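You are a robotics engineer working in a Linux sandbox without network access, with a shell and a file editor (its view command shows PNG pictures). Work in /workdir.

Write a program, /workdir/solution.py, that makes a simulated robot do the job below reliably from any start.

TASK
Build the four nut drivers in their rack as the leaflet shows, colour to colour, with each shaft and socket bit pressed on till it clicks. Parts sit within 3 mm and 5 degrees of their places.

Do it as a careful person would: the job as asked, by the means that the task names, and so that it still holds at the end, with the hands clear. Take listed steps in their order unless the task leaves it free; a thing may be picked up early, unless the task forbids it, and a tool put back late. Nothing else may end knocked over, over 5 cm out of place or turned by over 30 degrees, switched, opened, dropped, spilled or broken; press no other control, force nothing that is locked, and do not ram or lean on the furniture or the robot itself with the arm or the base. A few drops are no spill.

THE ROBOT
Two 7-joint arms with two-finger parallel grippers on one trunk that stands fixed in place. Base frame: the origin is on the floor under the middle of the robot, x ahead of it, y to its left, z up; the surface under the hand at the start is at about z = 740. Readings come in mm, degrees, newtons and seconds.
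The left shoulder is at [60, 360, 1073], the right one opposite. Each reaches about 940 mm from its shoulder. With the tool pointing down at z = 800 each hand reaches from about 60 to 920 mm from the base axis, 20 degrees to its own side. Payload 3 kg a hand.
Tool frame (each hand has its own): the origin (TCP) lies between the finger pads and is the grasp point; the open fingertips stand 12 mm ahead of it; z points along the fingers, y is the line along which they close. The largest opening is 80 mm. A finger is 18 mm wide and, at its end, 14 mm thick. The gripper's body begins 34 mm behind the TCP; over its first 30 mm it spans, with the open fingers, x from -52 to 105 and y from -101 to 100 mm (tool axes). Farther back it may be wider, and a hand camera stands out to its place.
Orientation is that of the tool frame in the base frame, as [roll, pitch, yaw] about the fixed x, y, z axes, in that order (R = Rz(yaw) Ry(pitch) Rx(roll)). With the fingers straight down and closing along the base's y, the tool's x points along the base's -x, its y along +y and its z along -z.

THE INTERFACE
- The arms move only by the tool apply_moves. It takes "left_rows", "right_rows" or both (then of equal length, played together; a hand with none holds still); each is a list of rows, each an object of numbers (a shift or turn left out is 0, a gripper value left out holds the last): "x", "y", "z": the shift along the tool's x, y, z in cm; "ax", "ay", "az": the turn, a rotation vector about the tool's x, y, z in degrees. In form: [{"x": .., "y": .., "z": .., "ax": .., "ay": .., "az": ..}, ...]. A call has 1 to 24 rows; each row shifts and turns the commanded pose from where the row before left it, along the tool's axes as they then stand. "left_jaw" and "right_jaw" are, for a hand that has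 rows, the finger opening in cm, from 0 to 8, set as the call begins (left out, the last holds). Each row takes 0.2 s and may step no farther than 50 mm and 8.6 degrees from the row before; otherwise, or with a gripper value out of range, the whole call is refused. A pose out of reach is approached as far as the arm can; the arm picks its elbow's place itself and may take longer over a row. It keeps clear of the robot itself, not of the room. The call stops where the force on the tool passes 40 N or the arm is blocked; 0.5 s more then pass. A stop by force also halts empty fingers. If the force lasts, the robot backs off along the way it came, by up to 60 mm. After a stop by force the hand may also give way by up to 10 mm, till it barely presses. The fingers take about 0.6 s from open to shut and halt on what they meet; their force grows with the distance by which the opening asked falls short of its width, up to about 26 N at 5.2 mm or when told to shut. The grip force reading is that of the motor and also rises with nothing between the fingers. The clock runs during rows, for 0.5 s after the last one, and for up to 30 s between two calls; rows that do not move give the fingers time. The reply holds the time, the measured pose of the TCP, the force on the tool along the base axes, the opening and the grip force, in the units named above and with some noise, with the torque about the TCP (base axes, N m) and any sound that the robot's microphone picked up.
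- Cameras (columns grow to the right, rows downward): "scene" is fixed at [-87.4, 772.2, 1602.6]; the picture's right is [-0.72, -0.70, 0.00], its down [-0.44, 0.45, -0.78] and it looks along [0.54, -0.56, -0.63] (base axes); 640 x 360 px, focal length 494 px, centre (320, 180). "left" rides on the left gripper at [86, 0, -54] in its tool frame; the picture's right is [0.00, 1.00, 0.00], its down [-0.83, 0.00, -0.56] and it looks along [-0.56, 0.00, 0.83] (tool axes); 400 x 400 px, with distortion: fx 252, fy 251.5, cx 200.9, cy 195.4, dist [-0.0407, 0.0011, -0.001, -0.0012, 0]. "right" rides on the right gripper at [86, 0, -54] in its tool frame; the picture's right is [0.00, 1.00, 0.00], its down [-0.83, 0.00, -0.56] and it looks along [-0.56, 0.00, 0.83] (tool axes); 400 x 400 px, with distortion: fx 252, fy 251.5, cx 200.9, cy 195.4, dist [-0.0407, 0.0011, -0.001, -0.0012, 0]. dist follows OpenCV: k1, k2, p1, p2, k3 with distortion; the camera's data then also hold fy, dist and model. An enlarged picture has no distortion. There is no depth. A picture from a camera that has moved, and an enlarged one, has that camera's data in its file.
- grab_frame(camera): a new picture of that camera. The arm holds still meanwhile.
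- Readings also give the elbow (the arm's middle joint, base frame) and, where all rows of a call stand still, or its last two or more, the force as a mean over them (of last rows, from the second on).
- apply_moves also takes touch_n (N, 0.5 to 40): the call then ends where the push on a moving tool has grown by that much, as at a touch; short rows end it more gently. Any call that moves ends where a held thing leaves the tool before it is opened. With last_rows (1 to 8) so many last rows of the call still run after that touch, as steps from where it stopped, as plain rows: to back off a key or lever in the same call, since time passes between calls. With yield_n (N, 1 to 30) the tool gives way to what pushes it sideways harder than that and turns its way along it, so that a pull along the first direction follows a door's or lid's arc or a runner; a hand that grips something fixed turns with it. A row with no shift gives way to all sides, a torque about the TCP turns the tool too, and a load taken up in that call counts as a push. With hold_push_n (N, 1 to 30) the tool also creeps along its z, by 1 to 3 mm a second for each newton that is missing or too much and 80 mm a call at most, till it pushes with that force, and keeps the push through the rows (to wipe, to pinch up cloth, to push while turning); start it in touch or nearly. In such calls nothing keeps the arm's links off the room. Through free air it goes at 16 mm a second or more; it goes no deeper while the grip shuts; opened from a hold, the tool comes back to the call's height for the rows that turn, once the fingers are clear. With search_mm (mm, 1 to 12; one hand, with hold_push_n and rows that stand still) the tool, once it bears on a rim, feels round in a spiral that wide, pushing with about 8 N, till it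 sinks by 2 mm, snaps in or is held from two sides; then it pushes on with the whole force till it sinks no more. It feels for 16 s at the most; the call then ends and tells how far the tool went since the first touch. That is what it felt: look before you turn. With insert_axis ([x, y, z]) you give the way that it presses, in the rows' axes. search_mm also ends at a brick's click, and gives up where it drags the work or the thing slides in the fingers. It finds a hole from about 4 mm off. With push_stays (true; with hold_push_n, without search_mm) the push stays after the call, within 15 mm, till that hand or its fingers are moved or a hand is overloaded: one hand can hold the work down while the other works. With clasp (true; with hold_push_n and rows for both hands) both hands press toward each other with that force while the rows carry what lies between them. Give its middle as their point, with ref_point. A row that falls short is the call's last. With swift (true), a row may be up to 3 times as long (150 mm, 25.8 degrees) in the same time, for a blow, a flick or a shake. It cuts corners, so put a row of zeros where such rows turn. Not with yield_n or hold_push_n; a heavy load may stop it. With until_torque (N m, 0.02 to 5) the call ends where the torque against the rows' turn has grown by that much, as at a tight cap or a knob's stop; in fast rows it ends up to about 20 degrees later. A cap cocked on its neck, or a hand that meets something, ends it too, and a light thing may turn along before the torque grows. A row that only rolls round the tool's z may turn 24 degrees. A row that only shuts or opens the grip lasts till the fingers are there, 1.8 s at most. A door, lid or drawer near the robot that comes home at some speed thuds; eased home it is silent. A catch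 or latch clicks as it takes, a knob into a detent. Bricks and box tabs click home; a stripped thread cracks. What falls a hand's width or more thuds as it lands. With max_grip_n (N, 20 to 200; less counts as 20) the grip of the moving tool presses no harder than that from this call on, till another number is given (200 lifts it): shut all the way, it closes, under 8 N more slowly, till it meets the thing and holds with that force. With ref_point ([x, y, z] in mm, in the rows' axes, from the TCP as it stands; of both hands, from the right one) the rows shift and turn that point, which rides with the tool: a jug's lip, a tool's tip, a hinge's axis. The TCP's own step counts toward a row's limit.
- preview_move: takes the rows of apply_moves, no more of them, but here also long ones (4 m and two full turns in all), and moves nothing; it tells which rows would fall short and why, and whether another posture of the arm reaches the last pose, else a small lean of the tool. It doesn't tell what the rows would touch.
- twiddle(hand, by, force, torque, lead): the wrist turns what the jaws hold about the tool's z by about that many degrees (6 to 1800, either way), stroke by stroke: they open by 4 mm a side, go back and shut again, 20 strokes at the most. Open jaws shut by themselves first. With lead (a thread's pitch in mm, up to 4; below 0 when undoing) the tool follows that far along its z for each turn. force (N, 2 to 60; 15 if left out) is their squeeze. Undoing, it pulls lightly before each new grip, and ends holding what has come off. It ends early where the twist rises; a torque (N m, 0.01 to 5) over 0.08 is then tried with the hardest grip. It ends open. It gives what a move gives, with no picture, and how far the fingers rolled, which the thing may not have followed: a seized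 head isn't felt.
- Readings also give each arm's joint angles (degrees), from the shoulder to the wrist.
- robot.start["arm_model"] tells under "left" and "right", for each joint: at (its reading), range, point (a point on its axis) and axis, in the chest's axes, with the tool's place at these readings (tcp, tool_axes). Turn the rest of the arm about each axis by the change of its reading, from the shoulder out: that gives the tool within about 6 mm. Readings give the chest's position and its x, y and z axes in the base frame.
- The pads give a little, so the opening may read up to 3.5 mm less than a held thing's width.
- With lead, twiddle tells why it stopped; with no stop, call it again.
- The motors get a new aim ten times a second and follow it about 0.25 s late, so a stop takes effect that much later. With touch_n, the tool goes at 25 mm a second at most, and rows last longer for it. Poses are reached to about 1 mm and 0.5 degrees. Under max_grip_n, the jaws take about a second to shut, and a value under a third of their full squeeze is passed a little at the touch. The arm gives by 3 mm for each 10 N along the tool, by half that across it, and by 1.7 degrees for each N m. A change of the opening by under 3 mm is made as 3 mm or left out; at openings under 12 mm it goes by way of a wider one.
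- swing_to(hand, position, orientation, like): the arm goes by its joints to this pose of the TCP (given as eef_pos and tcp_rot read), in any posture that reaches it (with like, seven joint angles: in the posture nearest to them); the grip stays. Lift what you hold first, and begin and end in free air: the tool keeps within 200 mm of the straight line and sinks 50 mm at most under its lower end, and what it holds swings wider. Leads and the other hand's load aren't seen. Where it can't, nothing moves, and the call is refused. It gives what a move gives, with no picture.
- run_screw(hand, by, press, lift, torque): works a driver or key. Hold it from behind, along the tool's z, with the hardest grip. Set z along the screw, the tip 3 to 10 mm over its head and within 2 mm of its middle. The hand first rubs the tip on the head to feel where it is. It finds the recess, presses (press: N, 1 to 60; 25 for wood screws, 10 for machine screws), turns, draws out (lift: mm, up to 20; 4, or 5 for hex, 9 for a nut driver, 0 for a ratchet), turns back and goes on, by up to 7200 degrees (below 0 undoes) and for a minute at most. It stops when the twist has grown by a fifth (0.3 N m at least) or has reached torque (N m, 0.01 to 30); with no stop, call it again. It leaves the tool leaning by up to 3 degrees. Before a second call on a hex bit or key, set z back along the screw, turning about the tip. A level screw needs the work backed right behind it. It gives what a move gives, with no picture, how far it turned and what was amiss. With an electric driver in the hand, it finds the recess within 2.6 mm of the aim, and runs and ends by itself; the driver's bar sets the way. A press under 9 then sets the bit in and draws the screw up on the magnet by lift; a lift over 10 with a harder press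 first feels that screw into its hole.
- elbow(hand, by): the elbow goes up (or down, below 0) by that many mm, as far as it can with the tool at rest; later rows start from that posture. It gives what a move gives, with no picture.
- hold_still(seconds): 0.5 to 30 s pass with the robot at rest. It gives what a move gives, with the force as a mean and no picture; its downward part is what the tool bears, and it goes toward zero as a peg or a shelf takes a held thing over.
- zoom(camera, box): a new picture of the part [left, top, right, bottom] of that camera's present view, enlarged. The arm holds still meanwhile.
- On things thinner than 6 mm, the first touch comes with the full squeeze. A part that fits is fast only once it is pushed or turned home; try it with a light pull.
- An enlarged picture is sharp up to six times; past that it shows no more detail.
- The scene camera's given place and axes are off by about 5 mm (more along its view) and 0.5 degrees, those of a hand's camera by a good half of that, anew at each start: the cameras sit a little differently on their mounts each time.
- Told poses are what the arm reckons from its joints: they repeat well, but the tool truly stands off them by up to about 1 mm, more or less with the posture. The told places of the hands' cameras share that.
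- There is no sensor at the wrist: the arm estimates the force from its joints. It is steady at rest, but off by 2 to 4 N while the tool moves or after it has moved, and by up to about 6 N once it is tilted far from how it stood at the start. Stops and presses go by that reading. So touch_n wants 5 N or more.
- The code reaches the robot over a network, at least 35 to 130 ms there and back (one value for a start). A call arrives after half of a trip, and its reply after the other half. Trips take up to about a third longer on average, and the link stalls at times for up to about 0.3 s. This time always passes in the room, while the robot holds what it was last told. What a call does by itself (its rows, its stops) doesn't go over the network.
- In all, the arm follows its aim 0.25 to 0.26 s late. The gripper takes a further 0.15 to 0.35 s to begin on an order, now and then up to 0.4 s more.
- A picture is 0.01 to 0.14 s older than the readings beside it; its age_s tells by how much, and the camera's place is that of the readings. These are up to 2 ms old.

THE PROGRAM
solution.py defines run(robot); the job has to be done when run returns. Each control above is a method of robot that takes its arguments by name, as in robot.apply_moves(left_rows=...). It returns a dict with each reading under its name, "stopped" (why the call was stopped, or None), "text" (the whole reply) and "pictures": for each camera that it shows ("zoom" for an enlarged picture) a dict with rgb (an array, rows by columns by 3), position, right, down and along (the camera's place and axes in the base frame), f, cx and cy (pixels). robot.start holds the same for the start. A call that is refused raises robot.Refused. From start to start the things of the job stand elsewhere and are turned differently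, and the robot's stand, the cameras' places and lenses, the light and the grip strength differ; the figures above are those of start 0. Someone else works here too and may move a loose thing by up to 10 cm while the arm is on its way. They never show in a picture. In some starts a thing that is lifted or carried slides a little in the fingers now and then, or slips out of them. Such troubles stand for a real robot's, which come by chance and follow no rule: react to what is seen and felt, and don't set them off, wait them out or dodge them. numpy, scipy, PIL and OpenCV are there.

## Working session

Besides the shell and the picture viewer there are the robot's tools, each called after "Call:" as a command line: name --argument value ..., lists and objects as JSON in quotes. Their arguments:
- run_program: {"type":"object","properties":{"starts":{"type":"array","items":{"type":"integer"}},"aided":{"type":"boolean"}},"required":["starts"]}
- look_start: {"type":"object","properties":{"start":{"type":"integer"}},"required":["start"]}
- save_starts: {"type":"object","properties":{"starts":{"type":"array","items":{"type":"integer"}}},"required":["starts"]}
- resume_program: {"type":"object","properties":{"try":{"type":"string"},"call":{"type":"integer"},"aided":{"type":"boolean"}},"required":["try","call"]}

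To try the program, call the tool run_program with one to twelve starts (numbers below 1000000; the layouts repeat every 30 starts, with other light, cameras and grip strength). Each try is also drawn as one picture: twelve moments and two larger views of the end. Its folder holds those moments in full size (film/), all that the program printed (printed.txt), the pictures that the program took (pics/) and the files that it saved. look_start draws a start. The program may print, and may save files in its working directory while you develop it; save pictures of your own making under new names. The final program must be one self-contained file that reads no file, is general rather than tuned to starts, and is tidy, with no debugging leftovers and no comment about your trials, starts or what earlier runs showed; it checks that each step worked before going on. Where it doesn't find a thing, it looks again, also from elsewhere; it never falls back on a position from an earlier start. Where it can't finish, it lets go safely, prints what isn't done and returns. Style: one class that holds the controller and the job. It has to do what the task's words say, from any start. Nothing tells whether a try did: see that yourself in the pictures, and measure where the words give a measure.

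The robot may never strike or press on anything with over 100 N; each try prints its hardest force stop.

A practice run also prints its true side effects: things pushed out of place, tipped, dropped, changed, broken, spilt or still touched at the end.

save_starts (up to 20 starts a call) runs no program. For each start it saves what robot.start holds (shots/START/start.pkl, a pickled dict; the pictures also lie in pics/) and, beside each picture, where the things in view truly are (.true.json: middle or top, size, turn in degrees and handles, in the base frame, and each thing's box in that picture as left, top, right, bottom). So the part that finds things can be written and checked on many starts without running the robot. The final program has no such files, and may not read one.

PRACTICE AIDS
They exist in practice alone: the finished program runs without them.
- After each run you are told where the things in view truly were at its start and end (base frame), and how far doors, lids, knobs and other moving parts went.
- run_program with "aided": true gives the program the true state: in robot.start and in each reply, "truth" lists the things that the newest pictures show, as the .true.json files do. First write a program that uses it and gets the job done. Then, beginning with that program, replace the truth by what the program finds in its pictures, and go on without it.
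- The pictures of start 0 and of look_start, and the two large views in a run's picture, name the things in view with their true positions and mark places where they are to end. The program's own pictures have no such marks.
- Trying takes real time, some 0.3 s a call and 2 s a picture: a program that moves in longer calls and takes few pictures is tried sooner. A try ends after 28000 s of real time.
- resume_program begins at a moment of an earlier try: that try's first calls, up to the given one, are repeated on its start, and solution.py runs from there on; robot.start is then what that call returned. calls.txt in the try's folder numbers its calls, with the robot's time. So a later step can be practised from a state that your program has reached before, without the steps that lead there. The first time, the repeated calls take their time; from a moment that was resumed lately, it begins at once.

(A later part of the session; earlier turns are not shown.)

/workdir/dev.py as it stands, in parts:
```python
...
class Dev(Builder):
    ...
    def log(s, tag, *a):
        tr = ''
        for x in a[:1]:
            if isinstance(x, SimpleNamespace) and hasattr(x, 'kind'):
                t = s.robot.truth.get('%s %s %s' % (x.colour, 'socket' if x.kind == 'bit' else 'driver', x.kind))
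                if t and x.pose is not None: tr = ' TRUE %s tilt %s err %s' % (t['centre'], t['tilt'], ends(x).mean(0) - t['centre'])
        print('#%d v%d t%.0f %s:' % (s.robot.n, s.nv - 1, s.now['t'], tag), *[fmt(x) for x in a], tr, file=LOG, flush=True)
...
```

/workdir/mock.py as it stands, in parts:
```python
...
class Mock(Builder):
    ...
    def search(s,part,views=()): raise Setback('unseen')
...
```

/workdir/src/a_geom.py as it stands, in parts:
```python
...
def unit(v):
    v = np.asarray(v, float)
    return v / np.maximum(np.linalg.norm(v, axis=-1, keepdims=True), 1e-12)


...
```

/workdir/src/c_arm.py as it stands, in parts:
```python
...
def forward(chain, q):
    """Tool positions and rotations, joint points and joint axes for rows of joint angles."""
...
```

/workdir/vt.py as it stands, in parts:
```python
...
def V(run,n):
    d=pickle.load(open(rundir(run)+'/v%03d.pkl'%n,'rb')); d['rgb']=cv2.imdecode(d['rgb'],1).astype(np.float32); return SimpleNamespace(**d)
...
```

View /tmp/m.png

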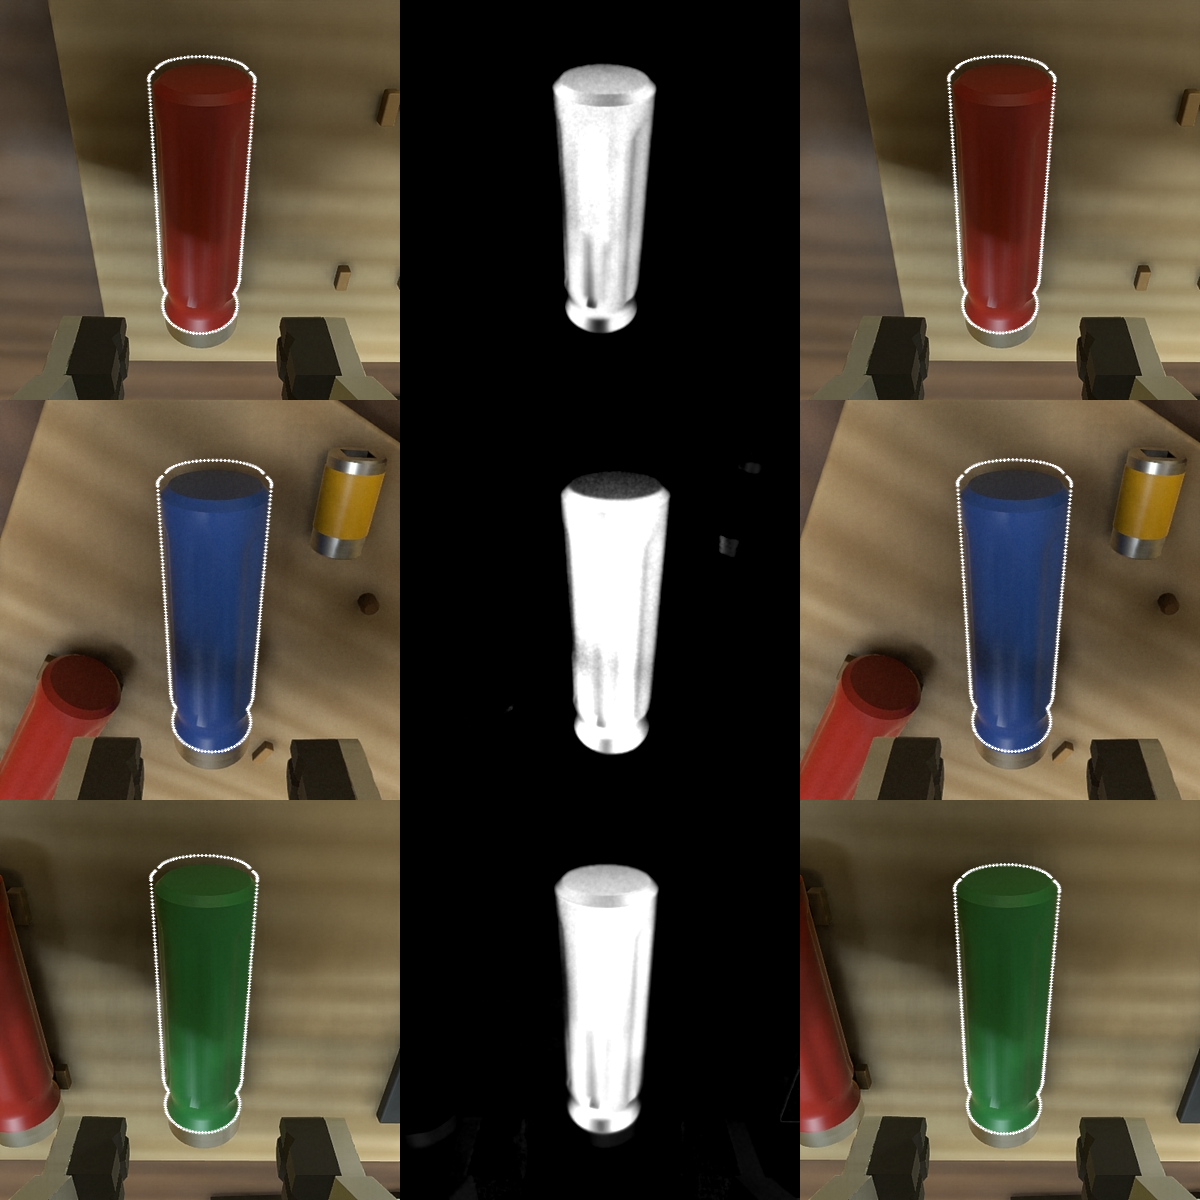

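```bash
cd /workdir; sed -n 55,70p runs/023_start3/calls.txt | cut -c1-400; echo; grep -v -E 'refit|strays|identify|found:' runs/023_start0/log.txt | cut -c1-240 | sed -n 5,110p
```

```text
55 110.5 s apply_moves
56 111.2 s apply_moves
57 112.0 s apply_moves
58 114.2 s apply_moves
59 115.3 s apply_moves
60 116.3 s apply_moves
61 117.4 s apply_moves
62 119.5 s apply_moves
63 122.7 s swing_to
64 123.9 s apply_moves
65 125.3 s apply_moves
66 127.4 s apply_moves
67 129.0 s apply_moves
68 130.0 s apply_moves
69 130.9 s apply_moves
70 131.0 s zoom

#30 v15 t41 rack: ([644.45  29.9  748.99] [-0.   0.   0.1]) [0.84] 
#30 v15 t41 leaflet: ([804.06  93.58 740.  ] [ 0.  0. -3.]) 2.25 
#54 v25 t87 plan: <yellow handle loose [630.12 239.24 761.88] ax [1.   0.   0.01] m [0.88]> left True -6.35 ([639.11 239.26 763.94] [ 180.     0.4 -179.9]) 38.00 55 [55. -0.  2.]  TRUE [630.0, 240.0, 762.0] tilt 90 err [ 0.12 -0.76 -0.12]
#62 v26 t108 grip: left [639.60 240.10 763.70] [-179.90 -0.60 179.50] F [1.00 1.10 1.40] w 24.90 J [ 13  37  -1 116   2  28  10]   
#64 v26 t110 meeting: [([571.06  29.96 939.  ] [180.  88.  90.])] -3.96 
#66 v26 t112   swing (IK diff [ 15.  -2. -20.  -8. -97. -28. 155.] late -3.9): left [641.40 240.10 928.00] [-179.90 -0.80 179.60] F [0.70 0.50 -1.10] w 24.90 J [ 13  18  -2 116   1  46  10]   
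#66 v26 t112 SETBACK: build the left arm refused: it found no way there; nothing moved 
#66 v26 t112 meeting: [([571.06  29.96 939.  ] [180.  88.  90.])] -3.96 
#67 v26 t112   swing (IK diff [ 15.  -2. -20.  -8. -97. -28. 155.] late -3.9): left [641.40 240.10 928.00] [-179.90 -0.80 179.60] F [0.70 0.50 -1.10] w 24.90 J [ 13  18  -2 116   1  46  10]   
#67 v26 t112 SETBACK: build the left arm refused: it found no way there; nothing moved 
#67 v26 t112 meeting: [([571.06  29.96 939.  ] [180.  88.  90.])] -3.96 
#68 v26 t112   swing (IK diff [ 15.  -2. -20.  -8. -97. -28. 155.] late -3.9): left [641.40 240.10 928.00] [-179.90 -0.80 179.60] F [0.70 0.50 -1.10] w 24.90 J [ 13  18  -2 116   1  46  10]   
#68 v26 t112 SETBACK: build the left arm refused: it found no way there; nothing moved 
#70 v26 t116 put down: ([540.59 324.65 764.26] [-180.     0.2 -149.9]) 5.33 
#72 v26 t120 down: left [540.80 324.40 763.70] [179.90 0.00 -150.10] F [0.20 1.80 5.00] w 24.90 J [ 10  26  -4 138   7  16  29]   
#76 v27 t123 plan: <green handle loose [ 631.7  -178.95  761.9 ] ax [ 1.   -0.    0.02] m [0.76]> right True -6.63 ([ 640.67 -178.96  764.06] [180.    1.  179.9]) 38.00 55 [55. -0.  2.]  TRUE [630.0, -180.0, 762.0] tilt 90 err [ 1.7   1.05 
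#88 v28 t140 grip: right [639.60 -179.50 762.70] [-179.80 -0.40 179.80] F [-0.60 -0.60 0.80] w 24.90 J [ 13  39   4 112  -5  30  21]   
#90 v28 t142 meeting: [([571.06  29.96 899.  ] [ 180.   88. -110.])] -1.71 
#92 v28 t144   swing (IK diff [   9.  -13.  -18.  -11. -130.  -15.  188.] late -4.7): right [640.50 -179.70 928.00] [-179.70 -0.50 179.80] F [0.20 -1.50 -2.50] w 24.90 J [ 12  20   5 113  -3  47  19]   
#92 v28 t144 SETBACK: build the right arm refused: it found no way there; nothing moved 
#92 v28 t144 meeting: [([571.06  29.96 899.  ] [ 180.   88. -110.])] -1.71 
#93 v28 t144   swing (IK diff [   9.  -13.  -18.  -11. -130.  -15.  188.] late -4.7): right [640.50 -179.70 928.00] [-179.70 -0.50 179.80] F [0.20 -1.50 -2.50] w 24.90 J [ 12  20   5 113  -3  47  19]   
#93 v28 t144 SETBACK: build the right arm refused: it found no way there; nothing moved 
#93 v28 t144 meeting: [([571.06  29.96 899.  ] [ 180.   88. -110.])] -1.71 
#94 v28 t144   swing (IK diff [   9.  -13.  -18.  -11. -130.  -15.  188.] late -4.7): right [640.50 -179.70 928.00] [-179.70 -0.50 179.80] F [0.20 -1.50 -2.50] w 24.90 J [ 12  20   5 113  -3  47  19]   
#94 v28 t144 SETBACK: build the right arm refused: it found no way there; nothing moved 
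#96 v28 t149 put down: ([ 549.51 -151.06  763.25] [180.   -0.2 -89.9]) 2.83 
#98 v28 t152 down: right [549.90 -150.60 762.60] [-180.00 -0.30 -89.60] F [-0.30 -0.80 3.20] w 24.90 J [ 16  31   6 128  -9  21 -61]   
#102 v29 t156 SETBACK: build it is not where it was 
#102 v29 t156 plan: <red handle loose [ 631.68 -243.67  761.9 ] ax [1.   0.   0.02] m [0.78]> right True -0.17 ([ 640.65 -243.65  764.05] [ 180.     1.  -179.9]) 38.00 55 [55. -0.  2.]  TRUE [630.0, -245.0, 762.0] tilt 90 err [ 1.68  1.33 -
#109 v30 t165 grip: right [639.60 -244.50 763.50] [179.90 -0.40 179.70] F [0.40 -0.10 0.10] w 24.90 J [  9  37   2 116  -3  28  14]   
#111 v30 t168 meeting: [([571.06  29.96 899.  ] [ 180.   88. -110.])] -1.72 
#113 v30 t169   swing (IK diff [   6.    5.  -23.   -9. -130.  -24.  175.] late -4.4): right [639.50 -244.60 837.80] [180.00 -0.50 179.70] F [1.20 0.30 -1.60] w 24.90 J [  8  28   3 118  -2  35  13]   
#113 v30 t169 SETBACK: build the right arm refused: it found no way there; nothing moved 
#113 v30 t169 meeting: [([571.06  29.96 899.  ] [ 180.   88. -110.])] -1.72 
#114 v30 t169   swing (IK diff [   6.    5.  -23.   -9. -130.  -24.  175.] late -4.4): right [639.50 -244.60 837.80] [180.00 -0.50 179.70] F [1.20 0.30 -1.60] w 24.90 J [  8  28   3 118  -2  35  13]   
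#114 v30 t169 SETBACK: build the right arm refused: it found no way there; nothing moved 
#116 v30 t173 put down: ([ 549.51 -150.73  764.1 ] [-180.     0.1  -89.9]) 2.83 
#117 v30 t175 SETBACK: build the right hand was stopped: the arm fell short 
#118 v30 t176 SETBACK: build the right hand was stopped: the arm fell short 
#120 v30 t178 put down: ([ 549.51 -150.73  764.1 ] [-180.     0.1  -89.9]) 2.83 
#121 v30 t179 SETBACK: build the right hand was stopped: the arm fell short 
#122 v30 t180 SETBACK: build the right hand was stopped: the arm fell short 
#124 v30 t182 put down: ([ 549.51 -150.73  764.1 ] [-180.     0.1  -89.9]) 2.83 
#125 v30 t183 SETBACK: build the right hand was stopped: the arm fell short 
#126 v30 t184 SETBACK: build the right hand was stopped: the arm fell short 
#128 v30 t186 put down: ([ 549.51 -150.73  764.1 ] [-180.     0.1  -89.9]) 2.83 
#129 v30 t188 SETBACK: build the right hand was stopped: the arm fell short 
#130 v30 t189 SETBACK: build the right hand was stopped: the arm fell short 
#132 v30 t191 put down: ([ 549.51 -150.73  764.1 ] [-180.     0.1  -89.9]) 2.83 
#133 v30 t192 SETBACK: build the right hand was stopped: the arm fell short 
#133 v30 t192 meeting: [([571.06  29.96 899.  ] [ 180.   88. -110.])] -1.72 
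#134 v30 t194 SETBACK: build the right hand was stopped: the arm fell short 
#134 v30 t194 meeting: [([571.06  29.96 899.  ] [ 180.   88. -110.])] -1.72 
#141 v32 t203 offered: <red handle held [570.88  29.17 888.83] ax [0.02 0.04 1.  ] m [0.72, 0.79]> [ 1.03 -0.49 -3.07] [-1.    0.    0.01] [[-0.54  0.05 -0.03] [0.28 1.22 0.74]]  TRUE [570.0, 28.0, 889.0] tilt 3 err [ 0.88  1.17 -0.17]
#145 v32 t209 grip: left [571.40 29.00 923.60] [-177.30 0.20 159.90] F [1.20 1.40 4.10] w 25.10 J [ 25  21   8 114   0  45  12]   
#154 v32 t225 observer: ([601.2 -37.  932.4] [ 179.8   36.  -105.1]) 0 
#157 v34 t226 compare: <red handle held [643.49 127.07 851.88] ax [-0. -0.  1.] m [0.86, 0.8]> <dark rack  [644.85 126.31 794.98] ax [0. 0. 1.] m [0.76, 0.79]> [[ 0.25  0.02 -0.02] [-1.04  0.46  0.3 ]]  TRUE [644.0, 126.0, 852.0] tilt 0 err
#157 v34 t226 grip: [ 2.45  0.63 80.81] [ 0.76  0.   81.53] [-0.01 -0.   -1.  ] [ 0.62  0.41 -0.01] 
#163 v34 t236 touch -0.0: left [646.00 124.80 842.80] [-179.70 0.50 134.70] F [-0.60 0.90 0.70] w 25.10 J [ 18  32   4 109  -2  38 -22]  stopped in row 17 (left hand): the force on the tool changed by as muc 
#168 v36 t240 compare: <red handle loose [645.57 125.32 807.59] ax [0. 0. 1.] m [0.79, 0.83]> <dark rack  [644.22 125.9  794.99] ax [0. 0. 1.] m [None, None]> [[-0.03  0.07  0.  ] [ 0.28 -1.15  0.01]]  TRUE [646.0, 126.0, 808.0] tilt 0 err 
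#168 v36 t240 SETBACK: build its place does not look as it should 
#168 v36 t240 plan: <red handle loose [645.57 125.32 807.59] ax [0. 0. 1.] m [0.79, 0.83]> left True 1.50 ([645.73 125.38 842.59] [-179.9   -0.3 -180. ]) 38.00 81 [ 0.  0. 81.]  TRUE [646.0, 126.0, 808.0] tilt 0 err [-0.43 -0.68 -0.41]
#177 v37 t253 grip: left [645.20 125.60 842.90] [-179.80 -0.60 179.80] F [0.10 0.30 1.50] w 25.70 J [ 20  32   2 109  -1  40  22]   
#183 v37 t262 observer: ([601.5 -38.  933.5] [-179.9   35.8 -104.8]) 0 
#186 v39 t263 compare: <red handle held [644.68 126.38 850.3 ] ax [-0.01  0.    1.  ] m [0.88, 0.79]> <dark rack  [645.   125.98 794.95] ax [0. 0. 1.] m [0.86, 0.79]> [[0.13 0.06 0.08] [-0.88 -0.99  0.75]]  TRUE [645.0, 126.0, 851.0] tilt 1
#186 v39 t263 grip: [-0.24  0.48 81.5 ] [ 0.07  0.   81.32] [ 0.01 -0.   -1.  ] [ 0.78  0.08 -0.03] 
#189 v39 t270 touch -0.5: left [645.50 125.80 843.00] [180.00 -0.50 134.80] F [-0.20 0.60 5.50] w 25.70 J [ 19  32   3 109  -3  40 -21]   
#194 v41 t274 compare: <red handle loose [645.93 125.85 807.51] ax [ 0. -0.  1.] m [0.83, 0.84]> <dark rack  [644.79 125.39 794.98] ax [0. 0. 1.] m [None, 1.0]> [[-0.06  0.06  0.05] [ 0.45 -0.6  -0.29]]  TRUE [646.0, 126.0, 808.0] tilt 0 er
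#194 v41 t274 check: <red handle loose [645.93 125.85 807.51] ax [ 0. -0.  1.] m [0.83, 0.84]> [ 1.01  0.46 -0.47]  TRUE [646.0, 126.0, 808.0] tilt 0 err [-0.07 -0.15 -0.49]
#194 v41 t274 plan: <blue handle loose [630.74 303.8  761.91] ax [ 1.   -0.    0.02] m [0.75]> left True -0.36 ([639.71 303.79 764.07] [180.    1.  179.9]) 38.00 55 [55. -0.  2.]  TRUE [630.0, 305.0, 762.0] tilt 90 err [ 0.74 -1.2  -0.09]
#200 v42 t283 SETBACK: build it is not where it was 
#207 v45 t295 plan: <blue handle loose [630.21 304.53 762.  ] ax [ 1. -0.  0.] m [0.5]> left True 0.08 ([639.21 304.52 764.  ] [180.    0.  179.9]) 38.00 55 [55. -0.  2.]  TRUE [630.0, 305.0, 762.0] tilt 90 err [ 0.21 -0.47 -0.  ]
#217 v46 t309 grip: left [636.80 305.60 763.40] [-180.00 -0.10 179.70] F [0.30 0.70 1.20] w 24.90 J [  9  36  -3 119   4  26   2]   
#219 v46 t311 meeting: [([571.06  29.96 939.  ] [180.  88.  90.])] -3.94 
#221 v46 t313   swing (IK diff [ 11.  -4. -23.  -4. -96. -30. 149.] late -3.7): left [637.00 305.60 928.90] [-180.00 -0.20 179.80] F [0.80 0.20 -2.00] w 24.90 J [ 10  16  -4 120   2  44   4]   
#221 v46 t313 SETBACK: build the left arm refused: it found no way there; nothing moved 
#221 v46 t313 meeting: [([571.06  29.96 939.  ] [180.  88.  90.])] -3.94 
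#222 v46 t313   swing (IK diff [ 11.  -4. -23.  -4. -96. -30. 149.] late -3.7): left [637.00 305.60 928.90] [-180.00 -0.20 179.80] F [0.80 0.20 -2.00] w 24.90 J [ 10  16  -4 120   2  44   4]   
#222 v46 t313 SETBACK: build the left arm refused: it found no way there; nothing moved 
#225 v46 t318 put down: ([ 549.5  -149.02  763.49] [180.    0.   90.1]) 3.63 
#226 v46 t320 SETBACK: build the left hand was stopped: the arm fell short 
#227 v46 t321 SETBACK: build the left hand was stopped: the arm fell short 
#229 v46 t323 put down: ([ 549.5  -149.02  763.49] [180.    0.   90.1]) 3.63 
#230 v46 t325 SETBACK: build the left hand was stopped: the arm fell short 
#231 v46 t326 SETBACK: build the left hand was stopped: the arm fell short 
#233 v46 t328 put down: ([ 549.5  -149.02  763.49] [180.    0.   90.1]) 3.63 
#234 v46 t329 SETBACK: build the left hand was stopped: the arm fell short 
#235 v46 t330 SETBACK: build the left hand was stopped: the arm fell short 
#235 v46 t330 meeting: [([571.06  29.96 939.  ] [180.  88.  90.])] -3.94 
#243 v48 t341 offered: <blue handle held [572.    26.67 931.03] ax [ 0.   -0.03  1.  ] m [0.58, 0.62]> [-1.58  0.45  2.4 ] [-1.  0. -0.] [[-0.15  0.11 -0.02] [ 0.15 -0.95  0.01]]  TRUE [571.0, 27.0, 933.0] tilt 2 err [ 1.   -0.33 -1.97]
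#246 v48 t346 grip: right [571.80 26.40 966.30] [178.10 -0.10 179.70] F [0.90 -0.30 0.80] w 24.90 J [ 22  22  17 105  -6  52  41]   
#255 v48 t362 observer: ([601.7  96.3 932.9] [179.9  36.  105. ]) 0 
#258 v50 t363 compare: <blue handle held [644.89 -68.2  852.07] ax [ 0. -0.  1.] m [0.29, 0.75]> <dark rack  [644.93 -65.84 794.96] ax [0. 0. 1.] m [0.49, 0.95]> [[0.15 0.07 0.07] [-1.34  0.32  0.42]]  TRUE [645.0, -67.0, 852.0] tilt 0 err 
#258 v50 t363 grip: [ 1.02 -1.37 80.52] [-0.04  0.   81.3 ] [-0. -0. -1.] [ 0.25  0.26 -0.03] 
#264 v50 t372 touch -0.5: right [645.10 -65.00 842.00] [-179.90 0.00 -134.80] F [-1.40 -2.30 5.80] w 24.90 J [ 18  36   9 103  -8  42 -13]   
#269 v52 t377 compare: <blue handle loose [646.54 -64.36 805.54] ax [0. 0. 1.] m [0.58, 0.7]> <dark rack  [645.08 -66.33 794.99] ax [0. 0. 1.] m [0.91, None]> [[-0.13 -0.1   0.07] [ 1.21  1.53 -1.22]]  TRUE [645.0, -65.0, 808.0] tilt 0 err 
#269 v52 t377 check: <blue handle loose [646.54 -64.36 805.54] ax [0. 0. 1.] m [0.58, 0.7]> [ 1.33  1.78 -2.45]  TRUE [645.0, -65.0, 808.0] tilt 0 err [ 1.54  0.64 -2.46]
#269 v52 t377 plan: <red shaft loose [520.67 189.83 799.  ] ax [0. 0. 1.] m []> left True 2.30 ([520.67 189.83 816.  ] [180.   0. 120.]) 23.80 64 [ 0.  0. 64.]  TRUE [520.0, 190.0, 800.0] tilt 0 err [ 0.67 -0.17  0.  ]
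#278 v53 t399 grip: left [520.30 190.10 815.40] [-180.00 0.00 120.00] F [1.60 -0.20 1.20] w 11.00 J [ 18  19   2 139  -2  22 -38]   
#285 v53 t409 observer: ([607.  -15.3 940.7] [-180.    36.  -104.9]) 0 
#288 v55 t410 compare: <red shaft held [644.57 126.14 910.44] ax [-0.01  0.01  1.  ] m [0.76, 0.89]> <red handle  [645.92 125.69 807.38] ax [ 0.01 -0.01  1.  ] m [0.81, 0.82]> [[0.04 0.06 0.07] [-0.27 -1.12  0.02]]  TRUE [645.0, 126.0, 912.
#288 v55 t410 grip: [-0.36  0.3  63.55] [-0.1  -0.   63.43] [ 0.01 -0.   -1.  ] [ 1.79 -0.31 -0.61] 
#295 v55 t420 touch 1.6: left [646.80 125.50 886.50] [179.80 -0.60 134.90] F [0.40 1.30 6.50] w 11.00 J [ 19  28   3 108  -2  44 -22]   
#299 v57 t423 compare: <red shaft held [644.72 125.52 909.91] ax [-0.    0.01  1.  ] m [0.76, 0.86]> <red handle  [645.31 126.48 807.45] ax [ 0.   -0.01  1.  ] m [0.85, 0.81]> [[-0.02  0.08  0.01] [ 0.11 -1.22  0.14]]  TRUE [645.0, 125.0, 9
#299 v57 t423 grip: [ 0.12  0.09 63.49] [-0.36  0.3  63.55] [ 0.02  0.   -1.  ] [ 1.08  0.48 -0.54] 
```

```bash
cd /workdir; grep -v -E 'refit|strays|identify|found:' runs/023_start0/log.txt | cut -c1-230 | sed -n 111,175p
```

```text
#306 v57 t433 touch 1.8: left [647.00 125.60 886.70] [179.90 -1.30 134.90] F [0.40 0.60 0.60] w 11.00 J [ 19  28   3 108  -3  45 -21]  stopped in row 16 (left hand): the force on the tool changed by as muc 
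#307 v57 t435 press -0.9: left [647.70 124.90 884.00] [179.70 -0.70 134.90] F [-1.20 0.20 20.00] w 11.20 J [ 19  28   3 108  -3  44 -21] snap  
#309 v57 t438 SETBACK: build the left hand was stopped: the arm fell short 
#311 v57 t440 plan: <red shaft loose [645.31 126.38 868.45] ax [0. 0. 1.] m [0.76, 0.86]> left True 1.62 ([645.31 126.38 885.45] [180.   0. 180.]) 23.80 64 [ 0.  0. 64.]  TRUE [645.0, 127.0, 870.0] tilt 0 err [ 0.31 -0.62 -0.55]
#320 v58 t454 grip: left [645.80 126.90 884.90] [-179.90 0.00 -179.90] F [0.30 -0.20 1.50] w 10.80 J [ 19  28   2 109  -2  43  23] snap  
#325 v58 t461 observer: ([607.5 -15.3 940.5] [ 179.8   35.9 -105.2]) 0 
#328 v60 t462 compare: <red shaft held [645.2  124.72 911.42] ax [ 0. -0.  1.] m [0.39, 0.6]> <red handle  [645.31 124.71 807.51] ax [0.01 0.01 1.  ] m [0.57, 0.46]> [[-0.15 -0.15  0.01] [-0.5  -1.65 -0.12]]  TRUE [644.0, 127.0, 9
#328 v60 t462 grip: [-1.45 -0.41 62.28] [ 0.12  0.   63.46] [ 0. -0. -1.] [ 1.17 -1.06 -0.48] 
#331 v60 t469 touch 1.4: left [645.60 125.70 885.20] [179.80 0.00 135.00] F [0.10 1.70 6.40] w 11.00 J [ 18  28   4 109  -3  43 -21]   
#335 v62 t472 compare: <red shaft held [645.99 123.76 909.73] ax [-0.  0.  1.] m [0.44, 0.62]> <red handle  [646.77 123.06 807.54] ax [0. 0. 1.] m [0.55, 0.41]> [[-0.23 -0.25  0.01] [-0.51 -1.24 -0.28]]  TRUE [645.0, 126.0, 911.0]
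#335 v62 t472 grip: [-1.99 -0.59 63.37] [-1.45 -0.41 62.28] [ 0. -0. -1.] [ 2.57 -2.77 -0.45] 
#338 v62 t479 touch 0.7: left [646.70 125.10 885.60] [180.00 -0.10 135.00] F [-1.10 1.50 5.00] w 11.00 J [ 18  28   5 109  -3  44 -21]   
#342 v64 t482 compare: <red shaft held [646.27 124.22 902.54] ax [-0.  0.  1.] m [0.39, 0.78]> <red handle  [645.99 123.96 807.44] ax [0. 0. 1.] m [0.54, 0.48]> [[-0.15 -0.02  0.02] [ 0.03 -1.65  0.54]]  TRUE [646.0, 125.0, 910.0]
#342 v64 t482 grip: [-0.84 -0.1  69.36] [-1.99 -0.59 63.37] [ 0.01 -0.   -1.  ] [ 1.8  -1.92 -0.54] 
#349 v64 t492 touch -2.2: left [646.00 124.30 888.60] [180.00 -0.60 135.00] F [0.70 0.60 -0.40] w 11.00 J [ 18  28   5 108  -4  45 -21]   
#350 v64 t494 SETBACK: build it does not go in 
#355 v64 t502 observer: ([606.9 -15.  941.2] [ 179.8   35.9 -105.1]) 0 
#358 v66 t503 compare: <red shaft held [647.73 122.79 907.52] ax [-0.01  0.    1.  ] m [0.48, 0.59]> <red handle  [647.06 122.99 807.52] ax [0.01 0.   1.  ] m [0.56, 0.42]> [[-0.06 -0.02 -0.05] [-0.46 -1.45  0.53]]  TRUE [644.0, 1
#358 v66 t503 grip: [-5.18  0.44 72.56] [-0.84 -0.1  69.36] [ 0.01 -0.   -1.  ] [ 2.94 -2.85 -0.47] 
#362 v66 t509 touch 24.1: left [644.10 126.20 918.20] [180.00 -0.60 135.00] F [0.40 0.70 0.90] w 11.00 J [ 19  24   3 108  -2  48 -22]  stopped in row 6 (left hand): the force on the tool changed by as much 
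#366 v68 t510 compare: <red shaft held [647.56 121.67 910.85] ax [-0. -0.  1.] m [0.52, 0.55]> <red handle  [645.89 122.35 807.46] ax [0.02 0.01 1.  ] m [0.56, 0.29]> [[-0.1  -0.25 -0.02] [-0.95 -0.34  0.66]]  TRUE [643.0, 127.0, 
#366 v68 t510 grip: [-7.24 -0.19 71.97] [-5.18  0.44 72.56] [ 0.01 -0.   -1.  ] [ 1.88 -3.41 -0.53] 
#373 v68 t518 touch 24.7: left [642.50 126.80 918.20] [-179.50 -0.70 135.00] F [0.40 -0.30 0.90] w 11.00 J [ 18  24   4 109  -2  48 -22]  stopped in row 6 (left hand): the force on the tool changed by as much 
#377 v70 t520 compare: <red shaft held [645.06 122.76 909.23] ax [-0.  0.  1.] m [0.42, 0.54]> <red handle  [642.49 124.2  807.52] ax [0.01 0.02 1.  ] m [0.55, 0.3]> [[-0.27 -0.35 -0.05] [-0.43 -0.53  0.62]]  TRUE [640.0, 128.0, 9
#377 v70 t520 grip: [-7.22 -0.68 72.99] [-7.24 -0.19 71.97] [ 0.01 -0.   -1.  ] [-1.53 -1.46 -0.47] 
#384 v70 t528 touch 23.8: left [639.40 129.30 918.40] [-180.00 -0.70 135.00] F [-0.30 0.70 1.20] w 11.00 J [ 18  24   4 110  -2  47 -22]  stopped in row 6 (left hand): the force on the tool changed by as much 
#385 v70 t530 SETBACK: build it does not go in 
#391 v70 t539 SETBACK: build the left hand was stopped: the arm fell short 
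#392 v70 t540 SETBACK: build the left hand was stopped: None 
#393 v70 t541 SETBACK: build the left hand was stopped: None 
#394 v70 t542 SETBACK: build the left hand was stopped: the arm fell short 
#397 v70 t548 observer: ([606.9 -15.7 941.1] [ 179.9   35.9 -105.2]) 0 
#400 v72 t549 compare: <red shaft held [643.   127.18 918.53] ax [ 0. -0.  1.] m [0.59, 0.37]> <red handle  [644.63 127.3  807.58] ax [-0.01 -0.    1.  ] m [0.47, 0.07]> [[-0.41 -0.58 -0.04] [-0.51  0.12  0.17]]  TRUE [640.0, 132.
#400 v72 t549 SETBACK: build its place does not look as it should 
#405 v72 t558 observer: ([607.1 -15.7 941. ] [-180.    35.8 -105.3]) 0 
#408 v74 t559 compare: <red shaft held [643.03 126.53 917.81] ax [ 0. -0.  1.] m [0.54, 0.37]> <red handle  [644.23 127.09 807.58] ax [-0. -0.  1.] m [0.46, 0.07]> [[-0.41 -0.56 -0.06] [-0.49  0.16 -0.02]]  TRUE [639.0, 132.0, 923
#408 v74 t559 SETBACK: build its place does not look as it should 
#414 v74 t569 SETBACK: build the left hand was stopped: the arm fell short 
#415 v74 t570 SETBACK: build the left hand was stopped: None 
#416 v74 t571 SETBACK: build the left hand was stopped: None 
#417 v74 t572 SETBACK: build the left hand was stopped: the arm fell short 
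#420 v74 t579 observer: ([606.9 -16.1 940.7] [ 179.9   36.1 -105.2]) 0 
#423 v76 t580 compare: <red shaft held [640.17 126.25 916.44] ax [0. 0. 1.] m [0.07, 0.6]> <red handle  [645.98 127.78 807.51] ax [-0.   -0.01  1.  ] m [0.35, 0.07]> [[ 0.   -0.05  0.04] [-0.09 -0.1  -0.42]]  TRUE [639.0, 133.0, 9
#423 v76 t580 SETBACK: build its place does not look as it should 
#428 v76 t589 observer: ([606.8 -16.2 940.9] [ 179.8   36.1 -105.3]) 0 
#431 v78 t590 compare: <red shaft held [643.51 126.76 916.94] ax [0. 0. 1.] m [0.67, 0.38]> <red handle  [644.4  128.26 807.5 ] ax [-0.   -0.01  1.  ] m [0.42, 0.05]> [[-0.48 -0.57  0.  ] [ 0.12 -0.07 -0.1 ]]  TRUE [639.0, 133.0, 
#431 v78 t590 SETBACK: build its place does not look as it should 
#437 v78 t600 SETBACK: build the left hand was stopped: the arm fell short 
#438 v78 t601 SETBACK: build the left hand was stopped: None 
#439 v78 t602 SETBACK: build the left hand was stopped: None 
#440 v78 t603 SETBACK: empty_hands the left hand was stopped: None 
#441 v78 t604 SETBACK: park the left hand was stopped: the arm fell short 
```

```bash
cd /workdir; grep -v -E 'strays|meeting|found no way|IK diff' runs/023_start7/log.txt | cut -c1-230 | sed -n 8,75p
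```

```text
#26 v13 t33 refit: <green handle unseen [ 532.22 -182.59  761.89] ax [1.   0.   0.02] m [0.81]> ([ 487.67 -183.75  762.  ] [-90. -90. -89.])  TRUE [530.0, -180.0, 762.0] tilt 90 err [ 2.22 -2.59 -0.11]
#30 v15 t40 rack: ([545.05  29.23 749.  ] [0. 0. 0.]) [0.68] 
#30 v15 t40 leaflet: ([701.49 131.64 740.  ] [ 0.   0.  17.5]) 2.08 
#42 v19 t64 identify: <yellow bit  [334.27 112.04 747.78] ax [-0.6  -0.8   0.02] m [0.88, 0.83]> [[b 0.35] [b 0.75] [b 0.86] [b 0.86]] -0.91  TRUE [335.0, 114.0, 747.0] tilt 90 err [-1.63 -3.16  0.81]
#42 v19 t64 found: <yellow bit loose [334.22 112.11 746.85] ax [0.59 0.81 0.  ] m []>  TRUE [335.0, 114.0, 747.0] tilt 90 err [ 0.1  -0.68 -0.15]
#46 v21 t70 identify: <green bit  [ 685.2  -244.99  746.89] ax [ 0.14  0.99 -0.01] m [0.85, 0.94]> [[b 0.52] [b 0.54] [b 0.88] [b 0.90]] -0.70  TRUE [684.0, -246.0, 748.0] tilt 90 err [ 1.4   2.49 -1.12]
#46 v21 t70 found: <green bit loose [ 685.02 -245.12  747.65] ax [-0.14 -0.99  0.  ] m []>  TRUE [684.0, -246.0, 748.0] tilt 90 err [ 0.81 -0.61 -0.35]
#51 v23 t82 identify: <red shaft  [540.64  -7.18 780.3 ] ax [ 0.01 -0.01  1.  ] m [0.14, 0.18]> [[b 0.00] [b 0.00] [b 0.00] [s 0.16]] 0.00  TRUE [420.0, 190.0, 800.0] tilt 0 err [ 120.65 -197.19  -18.7 ]
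#55 v25 t93 identify: <red shaft  [540.41 -70.61 782.74] ax [ 0.01 -0.02  1.  ] m [0.14, 0.33]> [[b 0.00] [b 0.00] [s 0.23] [s 0.24]] 0.00  TRUE [420.0, 190.0, 800.0] tilt 0 err [ 120.42 -260.63  -16.26]
#60 v27 t106 identify: <red bit  [539.03  60.32 789.37] ax [-0.8   0.59 -0.11] m [0.4, 0.73]> [[b 0.43] [b 0.45] [b 0.47] [b 0.56]] 0.00  TRUE [390.0, -136.0, 755.0] tilt 90 err [147.83 197.2   34.2 ]
#60 v27 t106 found: <red bit loose [539.18  59.66 789.51] ax [-0.81  0.57 -0.15] m []>  TRUE [390.0, -136.0, 755.0] tilt 90 err [147.97 196.51  34.29]
#64 v29 t113 identify: <blue bit  [ 538.55 -303.95  749.11] ax [ 0.6 -0.8  0. ] m [0.92, 0.93]> [[b 0.37] [b 0.40] [b 0.61] [b 0.92]] 0.92  TRUE [539.0, -304.0, 749.0] tilt 90 err [ 0.45 -1.15  0.12]
#64 v29 t113 found: <blue bit loose [ 538.52 -303.89  749.1 ] ax [ 0.6 -0.8  0. ] m []>  TRUE [539.0, -304.0, 749.0] tilt 90 err [ 0.42 -1.09  0.1 ]
#64 v29 t113 plan: <yellow handle loose [529.68 239.78 761.89] ax [1.   0.   0.01] m [0.85]> left True -5.87 ([538.65 239.8  764.  ] [ 180.     0.7 -179.9]) 38.00 55 [55. -0.  2.]  TRUE [530.0, 240.0, 762.0] tilt 90 err [-0.32 -0.
#69 v30 t131 refit: <yellow handle loose [530.45 239.74 761.52] ax [ 1.   -0.01 -0.01] m [0.84]> ([483.68 239.7  761.32] [  0.4 -89.3 179.7])  TRUE [530.0, 240.0, 762.0] tilt 90 err [ 0.45 -0.26 -0.48]
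#76 v30 t139 grip: left [540.00 239.80 763.30] [-179.90 -0.30 179.50] F [-1.00 -2.40 0.60] w 24.80 J [ 12  28   1 136  -2  17  15]   
#84 v30 t148 put down: ([ 428.11 -261.96  763.85] [-180.     0.1 -179.7]) 11.13 
#85 v30 t148 SETBACK: build it slipped out of the fingers 
#85 v30 t148 plan: <green handle loose [ 532.22 -182.59  761.89] ax [1.   0.   0.02] m [0.81]> right True -6.18 ([ 541.17 -182.56  764.08] [ 180.     1.2 -179.8]) 38.00 55 [55. -0.  2.]  TRUE [530.0, -180.0, 762.0] tilt 90 err [ 2
#91 v31 t158 refit: <green handle loose [ 517.82 -178.91  761.82] ax [ 1.   -0.    0.02] m [0.51]> ([ 486.23 -182.77  760.93] [  0.4 -88.8 179.9])  TRUE [499.0, -179.0, 762.0] tilt 90 err [18.82  0.09 -0.18]
#91 v31 t158 plan: <green handle loose [ 517.82 -178.91  761.82] ax [ 1.   -0.    0.02] m [0.51]> right True -5.73 ([ 526.79 -178.91  763.99] [180.   1. 180.]) 38.00 55 [55. -0.  2.]  TRUE [499.0, -179.0, 762.0] tilt 90 err [18.82
#95 v32 t161 refit: <green handle loose [ 502.17 -178.99  761.74] ax [ 1.   -0.    0.02] m [0.63]> ([ 471.83 -178.89  760.99] [  0.4 -89.  179.5])  TRUE [499.0, -179.0, 762.0] tilt 90 err [ 3.17  0.01 -0.26]
#95 v32 t161 SETBACK: build no hand gets at it 
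#95 v32 t161 plan: <green handle loose [ 502.17 -178.99  761.74] ax [ 1.   -0.    0.02] m [0.63]> right False -12.85 ([ 508.14 -178.99  763.83] [-179.8    0.8 -165. ]) 43.58 52.00 [50.23 13.46  2.  ]  TRUE [499.0, -179.0, 762.0] t
#100 v33 t166 refit: <green handle loose [ 500.19 -179.43  761.43] ax [ 1.    0.01 -0.01] m [0.86]> ([ 456.17 -178.96  761.05] [  0.5 -89.1 179.4])  TRUE [499.0, -179.0, 762.0] tilt 90 err [ 1.19 -0.43 -0.57]
#104 v33 t172 grip: right [506.40 -177.00 764.10] [179.80 0.00 -164.50] F [2.80 6.20 0.50] w 24.80 J [ 15  26   5 138  -8  15  13]   
#108 v33 t176 put down: ([ 425.41 -261.97  764.7 ] [-180.     0.3 -179.7]) 9.07 
#109 v33 t177 SETBACK: build the right hand was stopped: stopped in row 4 (right hand): the force on the tool passed its limit at 47 N (the readings are from after the stop); the commanded pose is now the measured one 
#112 v33 t180 put down: ([ 425.41 -261.97  764.7 ] [-180.     0.3 -179.7]) 9.07 
#113 v33 t181 SETBACK: build the right hand was stopped: stopped in row 4 (right hand): the force on the tool passed its limit at 40 N (the readings are from after the stop); the commanded pose is now the measured one 
#116 v33 t184 put down: ([ 425.41 -261.97  764.7 ] [-180.     0.3 -179.7]) 9.07 
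#117 v33 t185 SETBACK: build the right hand was stopped: stopped in row 3 (right hand): the force on the tool passed its limit at 40 N (the readings are from after the stop); the commanded pose is now the measured one 
#120 v33 t188 put down: ([ 425.41 -261.97  764.7 ] [-180.     0.3 -179.7]) 9.07 
#121 v33 t190 SETBACK: build the right hand was stopped: stopped in row 4 (right hand): the force on the tool passed its limit at 41 N (the readings are from after the stop); the commanded pose is now the measured one 
#124 v33 t193 put down: ([ 425.41 -261.97  764.7 ] [-180.     0.3 -179.7]) 9.07 
#125 v33 t195 SETBACK: build the right hand was stopped: stopped in row 4 (right hand): the force on the tool passed its limit at 40 N (the readings are from after the stop); the commanded pose is now the measured one 
#128 v33 t198 put down: ([ 425.41 -261.97  764.7 ] [-180.     0.3 -179.7]) 9.07 
#129 v33 t200 SETBACK: build the right hand was stopped: stopped in row 4 (right hand): the force on the tool passed its limit at 45 N (the readings are from after the stop); the commanded pose is now the measured one 
#132 v33 t203 put down: ([ 425.41 -261.97  764.7 ] [-180.     0.3 -179.7]) 9.07 
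#133 v33 t204 SETBACK: build the right hand was stopped: the arm fell short 
#134 v33 t205 SETBACK: build the right hand was stopped: the arm fell short 
#136 v33 t207 put down: ([ 425.41 -261.97  764.7 ] [-180.     0.3 -179.7]) 9.07 
#137 v33 t209 SETBACK: build the right hand was stopped: the arm fell short 
#138 v33 t210 SETBACK: build the right hand was stopped: the arm fell short 
#144 v33 t215 put down: ([ 425.41 -261.97  764.7 ] [-180.     0.3 -179.7]) 9.07 
#145 v33 t216 SETBACK: build the right hand was stopped: the arm fell short 
#146 v33 t218 SETBACK: build the right hand was stopped: the arm fell short 
#148 v33 t220 put down: ([ 425.41 -261.97  764.7 ] [-180.     0.3 -179.7]) 9.07 
#149 v33 t221 SETBACK: build the right hand was stopped: the arm fell short 
#150 v33 t223 SETBACK: build the right hand was stopped: the arm fell short 
#152 v33 t225 put down: ([ 425.41 -261.97  764.7 ] [-180.     0.3 -179.7]) 9.07 
#153 v33 t226 SETBACK: build the right hand was stopped: the arm fell short 
#154 v33 t228 SETBACK: build the right hand was stopped: the arm fell short 
#156 v33 t230 put down: ([ 425.41 -261.97  764.7 ] [-180.     0.3 -179.7]) 9.07 
#157 v33 t231 SETBACK: build the right hand was stopped: the arm fell short 
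#158 v33 t232 SETBACK: build the right hand was stopped: the arm fell short 
#160 v33 t234 put down: ([ 425.41 -261.97  764.7 ] [-180.     0.3 -179.7]) 9.07 
#161 v33 t236 SETBACK: build the right hand was stopped: the arm fell short 
#162 v33 t238 SETBACK: build the right hand was stopped: the arm fell short 
#169 v35 t251 offered: <green handle held [471.47  22.57 887.83] ax [0.01 0.06 1.  ] m [0.04, 0.65]> [ 4.71 -3.17 -8.4 ] [-1.    0.01  0.02] [[ 0.09  0.02 -0.03] [ 2.65 -1.37  2.07]]  TRUE [470.0, 25.0, 886.0] tilt 3 err [ 1.47 -2
#171 v35 t255 touched: left [470.20 26.50 924.00] [176.10 -0.50 -20.20] F [-2.10 -0.30 1.80] w 38.90 J [  28    9   11  132    3   38 -164]  stopped in row 10 (left hand): the force on the tool changed by as muc 
#174 v35 t259 grip: left [468.50 25.80 921.90] [176.70 -0.50 -20.20] F [-1.30 -3.40 3.50] w 24.80 J [  28    9   11  132    2   37 -163]   
#183 v35 t277 observer: ([ 500.7 -165.6  934. ] [-179.8   35.9 -104.9]) 0 
#186 v37 t278 compare: <green handle held [544.13  -0.86 847.43] ax [-0.    0.01  1.  ] m [0.5, 0.78]> <dark rack  [544.82  -4.82 794.99] ax [ 0. -0.  1.] m [0.38, 0.92]> [[ 0.43  0.55 -0.  ] [ 0.24 -0.35  0.11]]  TRUE [543.0, -2.
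#186 v37 t278 grip: [ 1.62  0.88 85.78] [ 0.65  0.   82.18] [ 0.01  0.   -1.  ] [-0.24 -2.04 -0.  ] 
#192 v37 t284 touch 32.2: left [546.10 -7.90 879.90] [179.80 -0.50 135.40] F [0.80 1.90 1.80] w 24.80 J [ 30  26   7 114  -5  42  -4]  stopped in row 7 (left hand): the force on the tool changed by as much 
#196 v39 t286 compare: <green handle held [544.22  -5.24 851.5 ] ax [0. 0. 1.] m [0.5, 0.8]> <dark rack  [545.03  -4.28 794.93] ax [-0. -0.  1.] m [0.78, 0.88]> [[ 0.1  -0.05  0.25] [-0.39  0.82 -0.16]]  TRUE [544.0, -5.0, 852.0] 
#196 v39 t286 grip: [ 2.02 -0.12 85.32] [ 1.62  0.88 85.78] [ 0.01  0.01 -1.  ] [-0.03 -1.5  -0.06] 
```

```bash
cd /workdir; export OMP_NUM_THREADS=1; cat > /tmp/t.py <<'E'
import sys; sys.argv[0]='vt.py'
exec(open('/workdir/vt.py').read().split("if __name__=='__main__'")[0])
import re
for st in (0,3,7,26):
    w=V('23.%d'%st,5).world
    seen=set()
    for l in open('/workdir/runs/023_start%d/log.txt'%st):
        m=re.search(r'IK diff \[(.*?)\] late (\S+)\): (\w+) .* J \[(.*?)\]',l)
        if not m or m.group(1) in seen: continue
        seen.add(m.group(1))
        d=np.array(m.group(1).split(),float); q0=np.array(m.group(4).split(),float); h=m.group(3)
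        if abs(d).max()<10: continue
        q=np.radians(np.linspace(q0,q0-d,40))
        p,R=forward(w['chain'][h],q)[:2]
        u=unit(p[-1]-p[0]); t=np.clip((p-p[0])@u,0,np.linalg.norm(p[-1]-p[0]))
        print(st,h,q0,q0-d,'aside %.0f seg %.0f sink %.0f'%(np.linalg.norm(p - np.linspace(p[0], p[-1], len(p)), axis=1).max(),np.linalg.norm(p-p[0]-t[:,None]*u,axis=1).max(),min(p[0,2],p[-1,2])-p[:,2].min()),p[0],p[-1])
print(np.degrees(w['chain']['left'].limits).T)
E
python /tmp/t.py; python vt.py 23.7 3 22-27
```

```text
0 left [ 13.  18.  -2. 116.   1.  46.  10.] [  -2.   20.   18.  124.   98.   74. -145.] aside 65 seg 65 sink 20 [646.41 244.99 933.78] [ 575.76   34.6  1007.35]
0 right [ 12.  20.   5. 113.  -3.  47.  19.] [   3.   33.   23.  124.  127.   62. -169.] aside 75 seg 51 sink 14 [ 645.43 -185.02  934.05] [575.01  21.45 895.89]
0 right [  8.  28.   3. 118.  -2.  35.  13.] [   2.   23.   26.  127.  128.   59. -162.] aside 63 seg 61 sink 2 [ 638.   -246.96  833.06] [570.    29.24 966.23]
0 left [ 10.  16.  -4. 120.   2.  44.   4.] [  -1.   20.   19.  124.   98.   74. -145.] aside 63 seg 62 sink 19 [637.17 297.77 928.52] [ 564.46   16.94 1009.42]
3 left [ 14.   9.  10. 131.  -2.  41.  26.] [   5.   14.   26.  134.  114.   66. -152.] aside 67 seg 67 sink 14 [540.08 145.76 923.92] [ 479.1   -57.18 1000.44]
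3 right [  6.  15.   3. 140.  -1.  26.  10.] [ -11.   11.   15.  145.   92.   84. -155.] aside 90 seg 86 sink 10 [ 536.79 -282.23  835.56] [ 470.05 -130.65  966.01]
3 left [ 13.  21.   4. 137.  -5.  21.  22.] [   4.   -2.   28.  133.  112.   65. -136.] aside 59 seg 35 sink 0 [539.06 208.4  808.46] [ 476.62  -65.61 1130.46]
3 right [ 18.   0.  18. 142.   2.  38.  65.] [ -10.   23.   14.  141.   91.   82. -163.] aside 81 seg 81 sink 31 [440.78 -80.9  930.38] [ 470.45 -128.53  898.51]
3 right [44. 32. 16. 85. -9. 65. 32.] [ -10.   23.   14.  141.   90.   82. -163.] aside 62 seg 43 sink 2 [445.22 224.84 998.  ] [ 467.23 -128.58  897.55]
3 right [ 16.   0.  19. 142.   2.  38.  64.] [ -10.   23.   14.  141.   91.   82. -163.] aside 81 seg 80 sink 30 [445.59 -87.58 930.38] [ 470.45 -128.53  898.51]
3 right [44. 32. 16. 85. -9. 66. 32.] [ -11.   23.   14.  142.   90.   82. -163.] aside 61 seg 42 sink 0 [443.48 221.64 996.54] [ 463.21 -135.63  893.77]
7 left [ 11.   4.   3. 137.   0.  39.  14.] [   6.    7.   14.  142.  105.   77. -150.] aside 73 seg 73 sink 20 [543.15 238.88 929.03] [ 467.33   23.4  1007.72]
7 right [ 10.  -4.   5. 160.   0.  24.  15.] [   8.   24.   23.  140.  136.   69. -174.] aside 85 seg 83 sink 34 [ 426.97 -263.19  869.6 ] [470.99  31.66 900.17]
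7 right [ 11.  20.   2. 138.  -2.  23.  14.] [   4.    7.   21.  150.  130.   70. -164.] aside 86 seg 86 sink 1 [ 537.14 -247.79  808.15] [462.79 -29.45 965.  ]
26 left [  8.  11.   5. 127.  -1.  42.  13.] [  -2.   13.   20.  133.  101.   75. -148.] aside 69 seg 69 sink 17 [593.41 236.59 930.7 ] [ 521.96   26.48 1014.92]
26 right [ 16.  18.   3. 125.  -1.  36.  20.] [   2.   22.   23.  128.  106.   69. -153.] aside 71 seg 71 sink 17 [ 593.54 -175.58  885.85] [522.04  28.54 970.85]
26 left [  4.   9.   2. 130.   0.  41.   6.] [  -2.   13.   20.  134.  101.   75. -148.] aside 65 seg 64 sink 19 [590.   303.73 929.59] [ 515.71   27.91 1008.13]
26 right [ 13.  12.   3. 152.  -1.  16.  17.] [   9.   11.   23.  144.  138.   65. -166.] aside 88 seg 77 sink 3 [ 462.32 -241.71  811.76] [472.79  22.13 966.01]
26 left [ 21.  13.  18. 125.  -6.  44.  14.] [  -2.   13.   20.  133.  101.   76. -148.] aside 79 seg 51 sink 14 [490.69  14.32 928.23] [ 519.99   24.88 1017.91]
26 left [  3.  -6.   2. 149.   1.  38.  34.] [  -2.   13.   20.  134.  101.   76. -148.] aside 64 seg 61 sink 18 [488.56 322.09 930.35] [ 513.78   26.29 1011.14]
26 right [ 13.  12.   3. 152.  -1.  16.  17.] [   9.   10.   23.  144.  138.   65. -166.] aside 87 seg 76 sink 2 [ 462.32 -241.71  811.76] [474.57  22.41 974.19]
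26 left [ 23.  13.  16. 125.  -5.  43.  13.] [  -2.   14.   19.  133.  101.   75. -148.] aside 77 seg 51 sink 17 [492.55  11.52 928.46] [ 526.45   34.58 1005.61]
26 left [  3.  -6.   2. 150.   1.  37.  34.] [  -2.   13.   20.  134.  101.   75. -148.] aside 63 seg 60 sink 16 [484.05 322.57 925.21] [ 515.71   27.91 1008.13]
[[-164.  -99. -164.    6. -164.  -33. -209.]
 [ 164.   99.  164.  174.  164.  179.  119.]]
```

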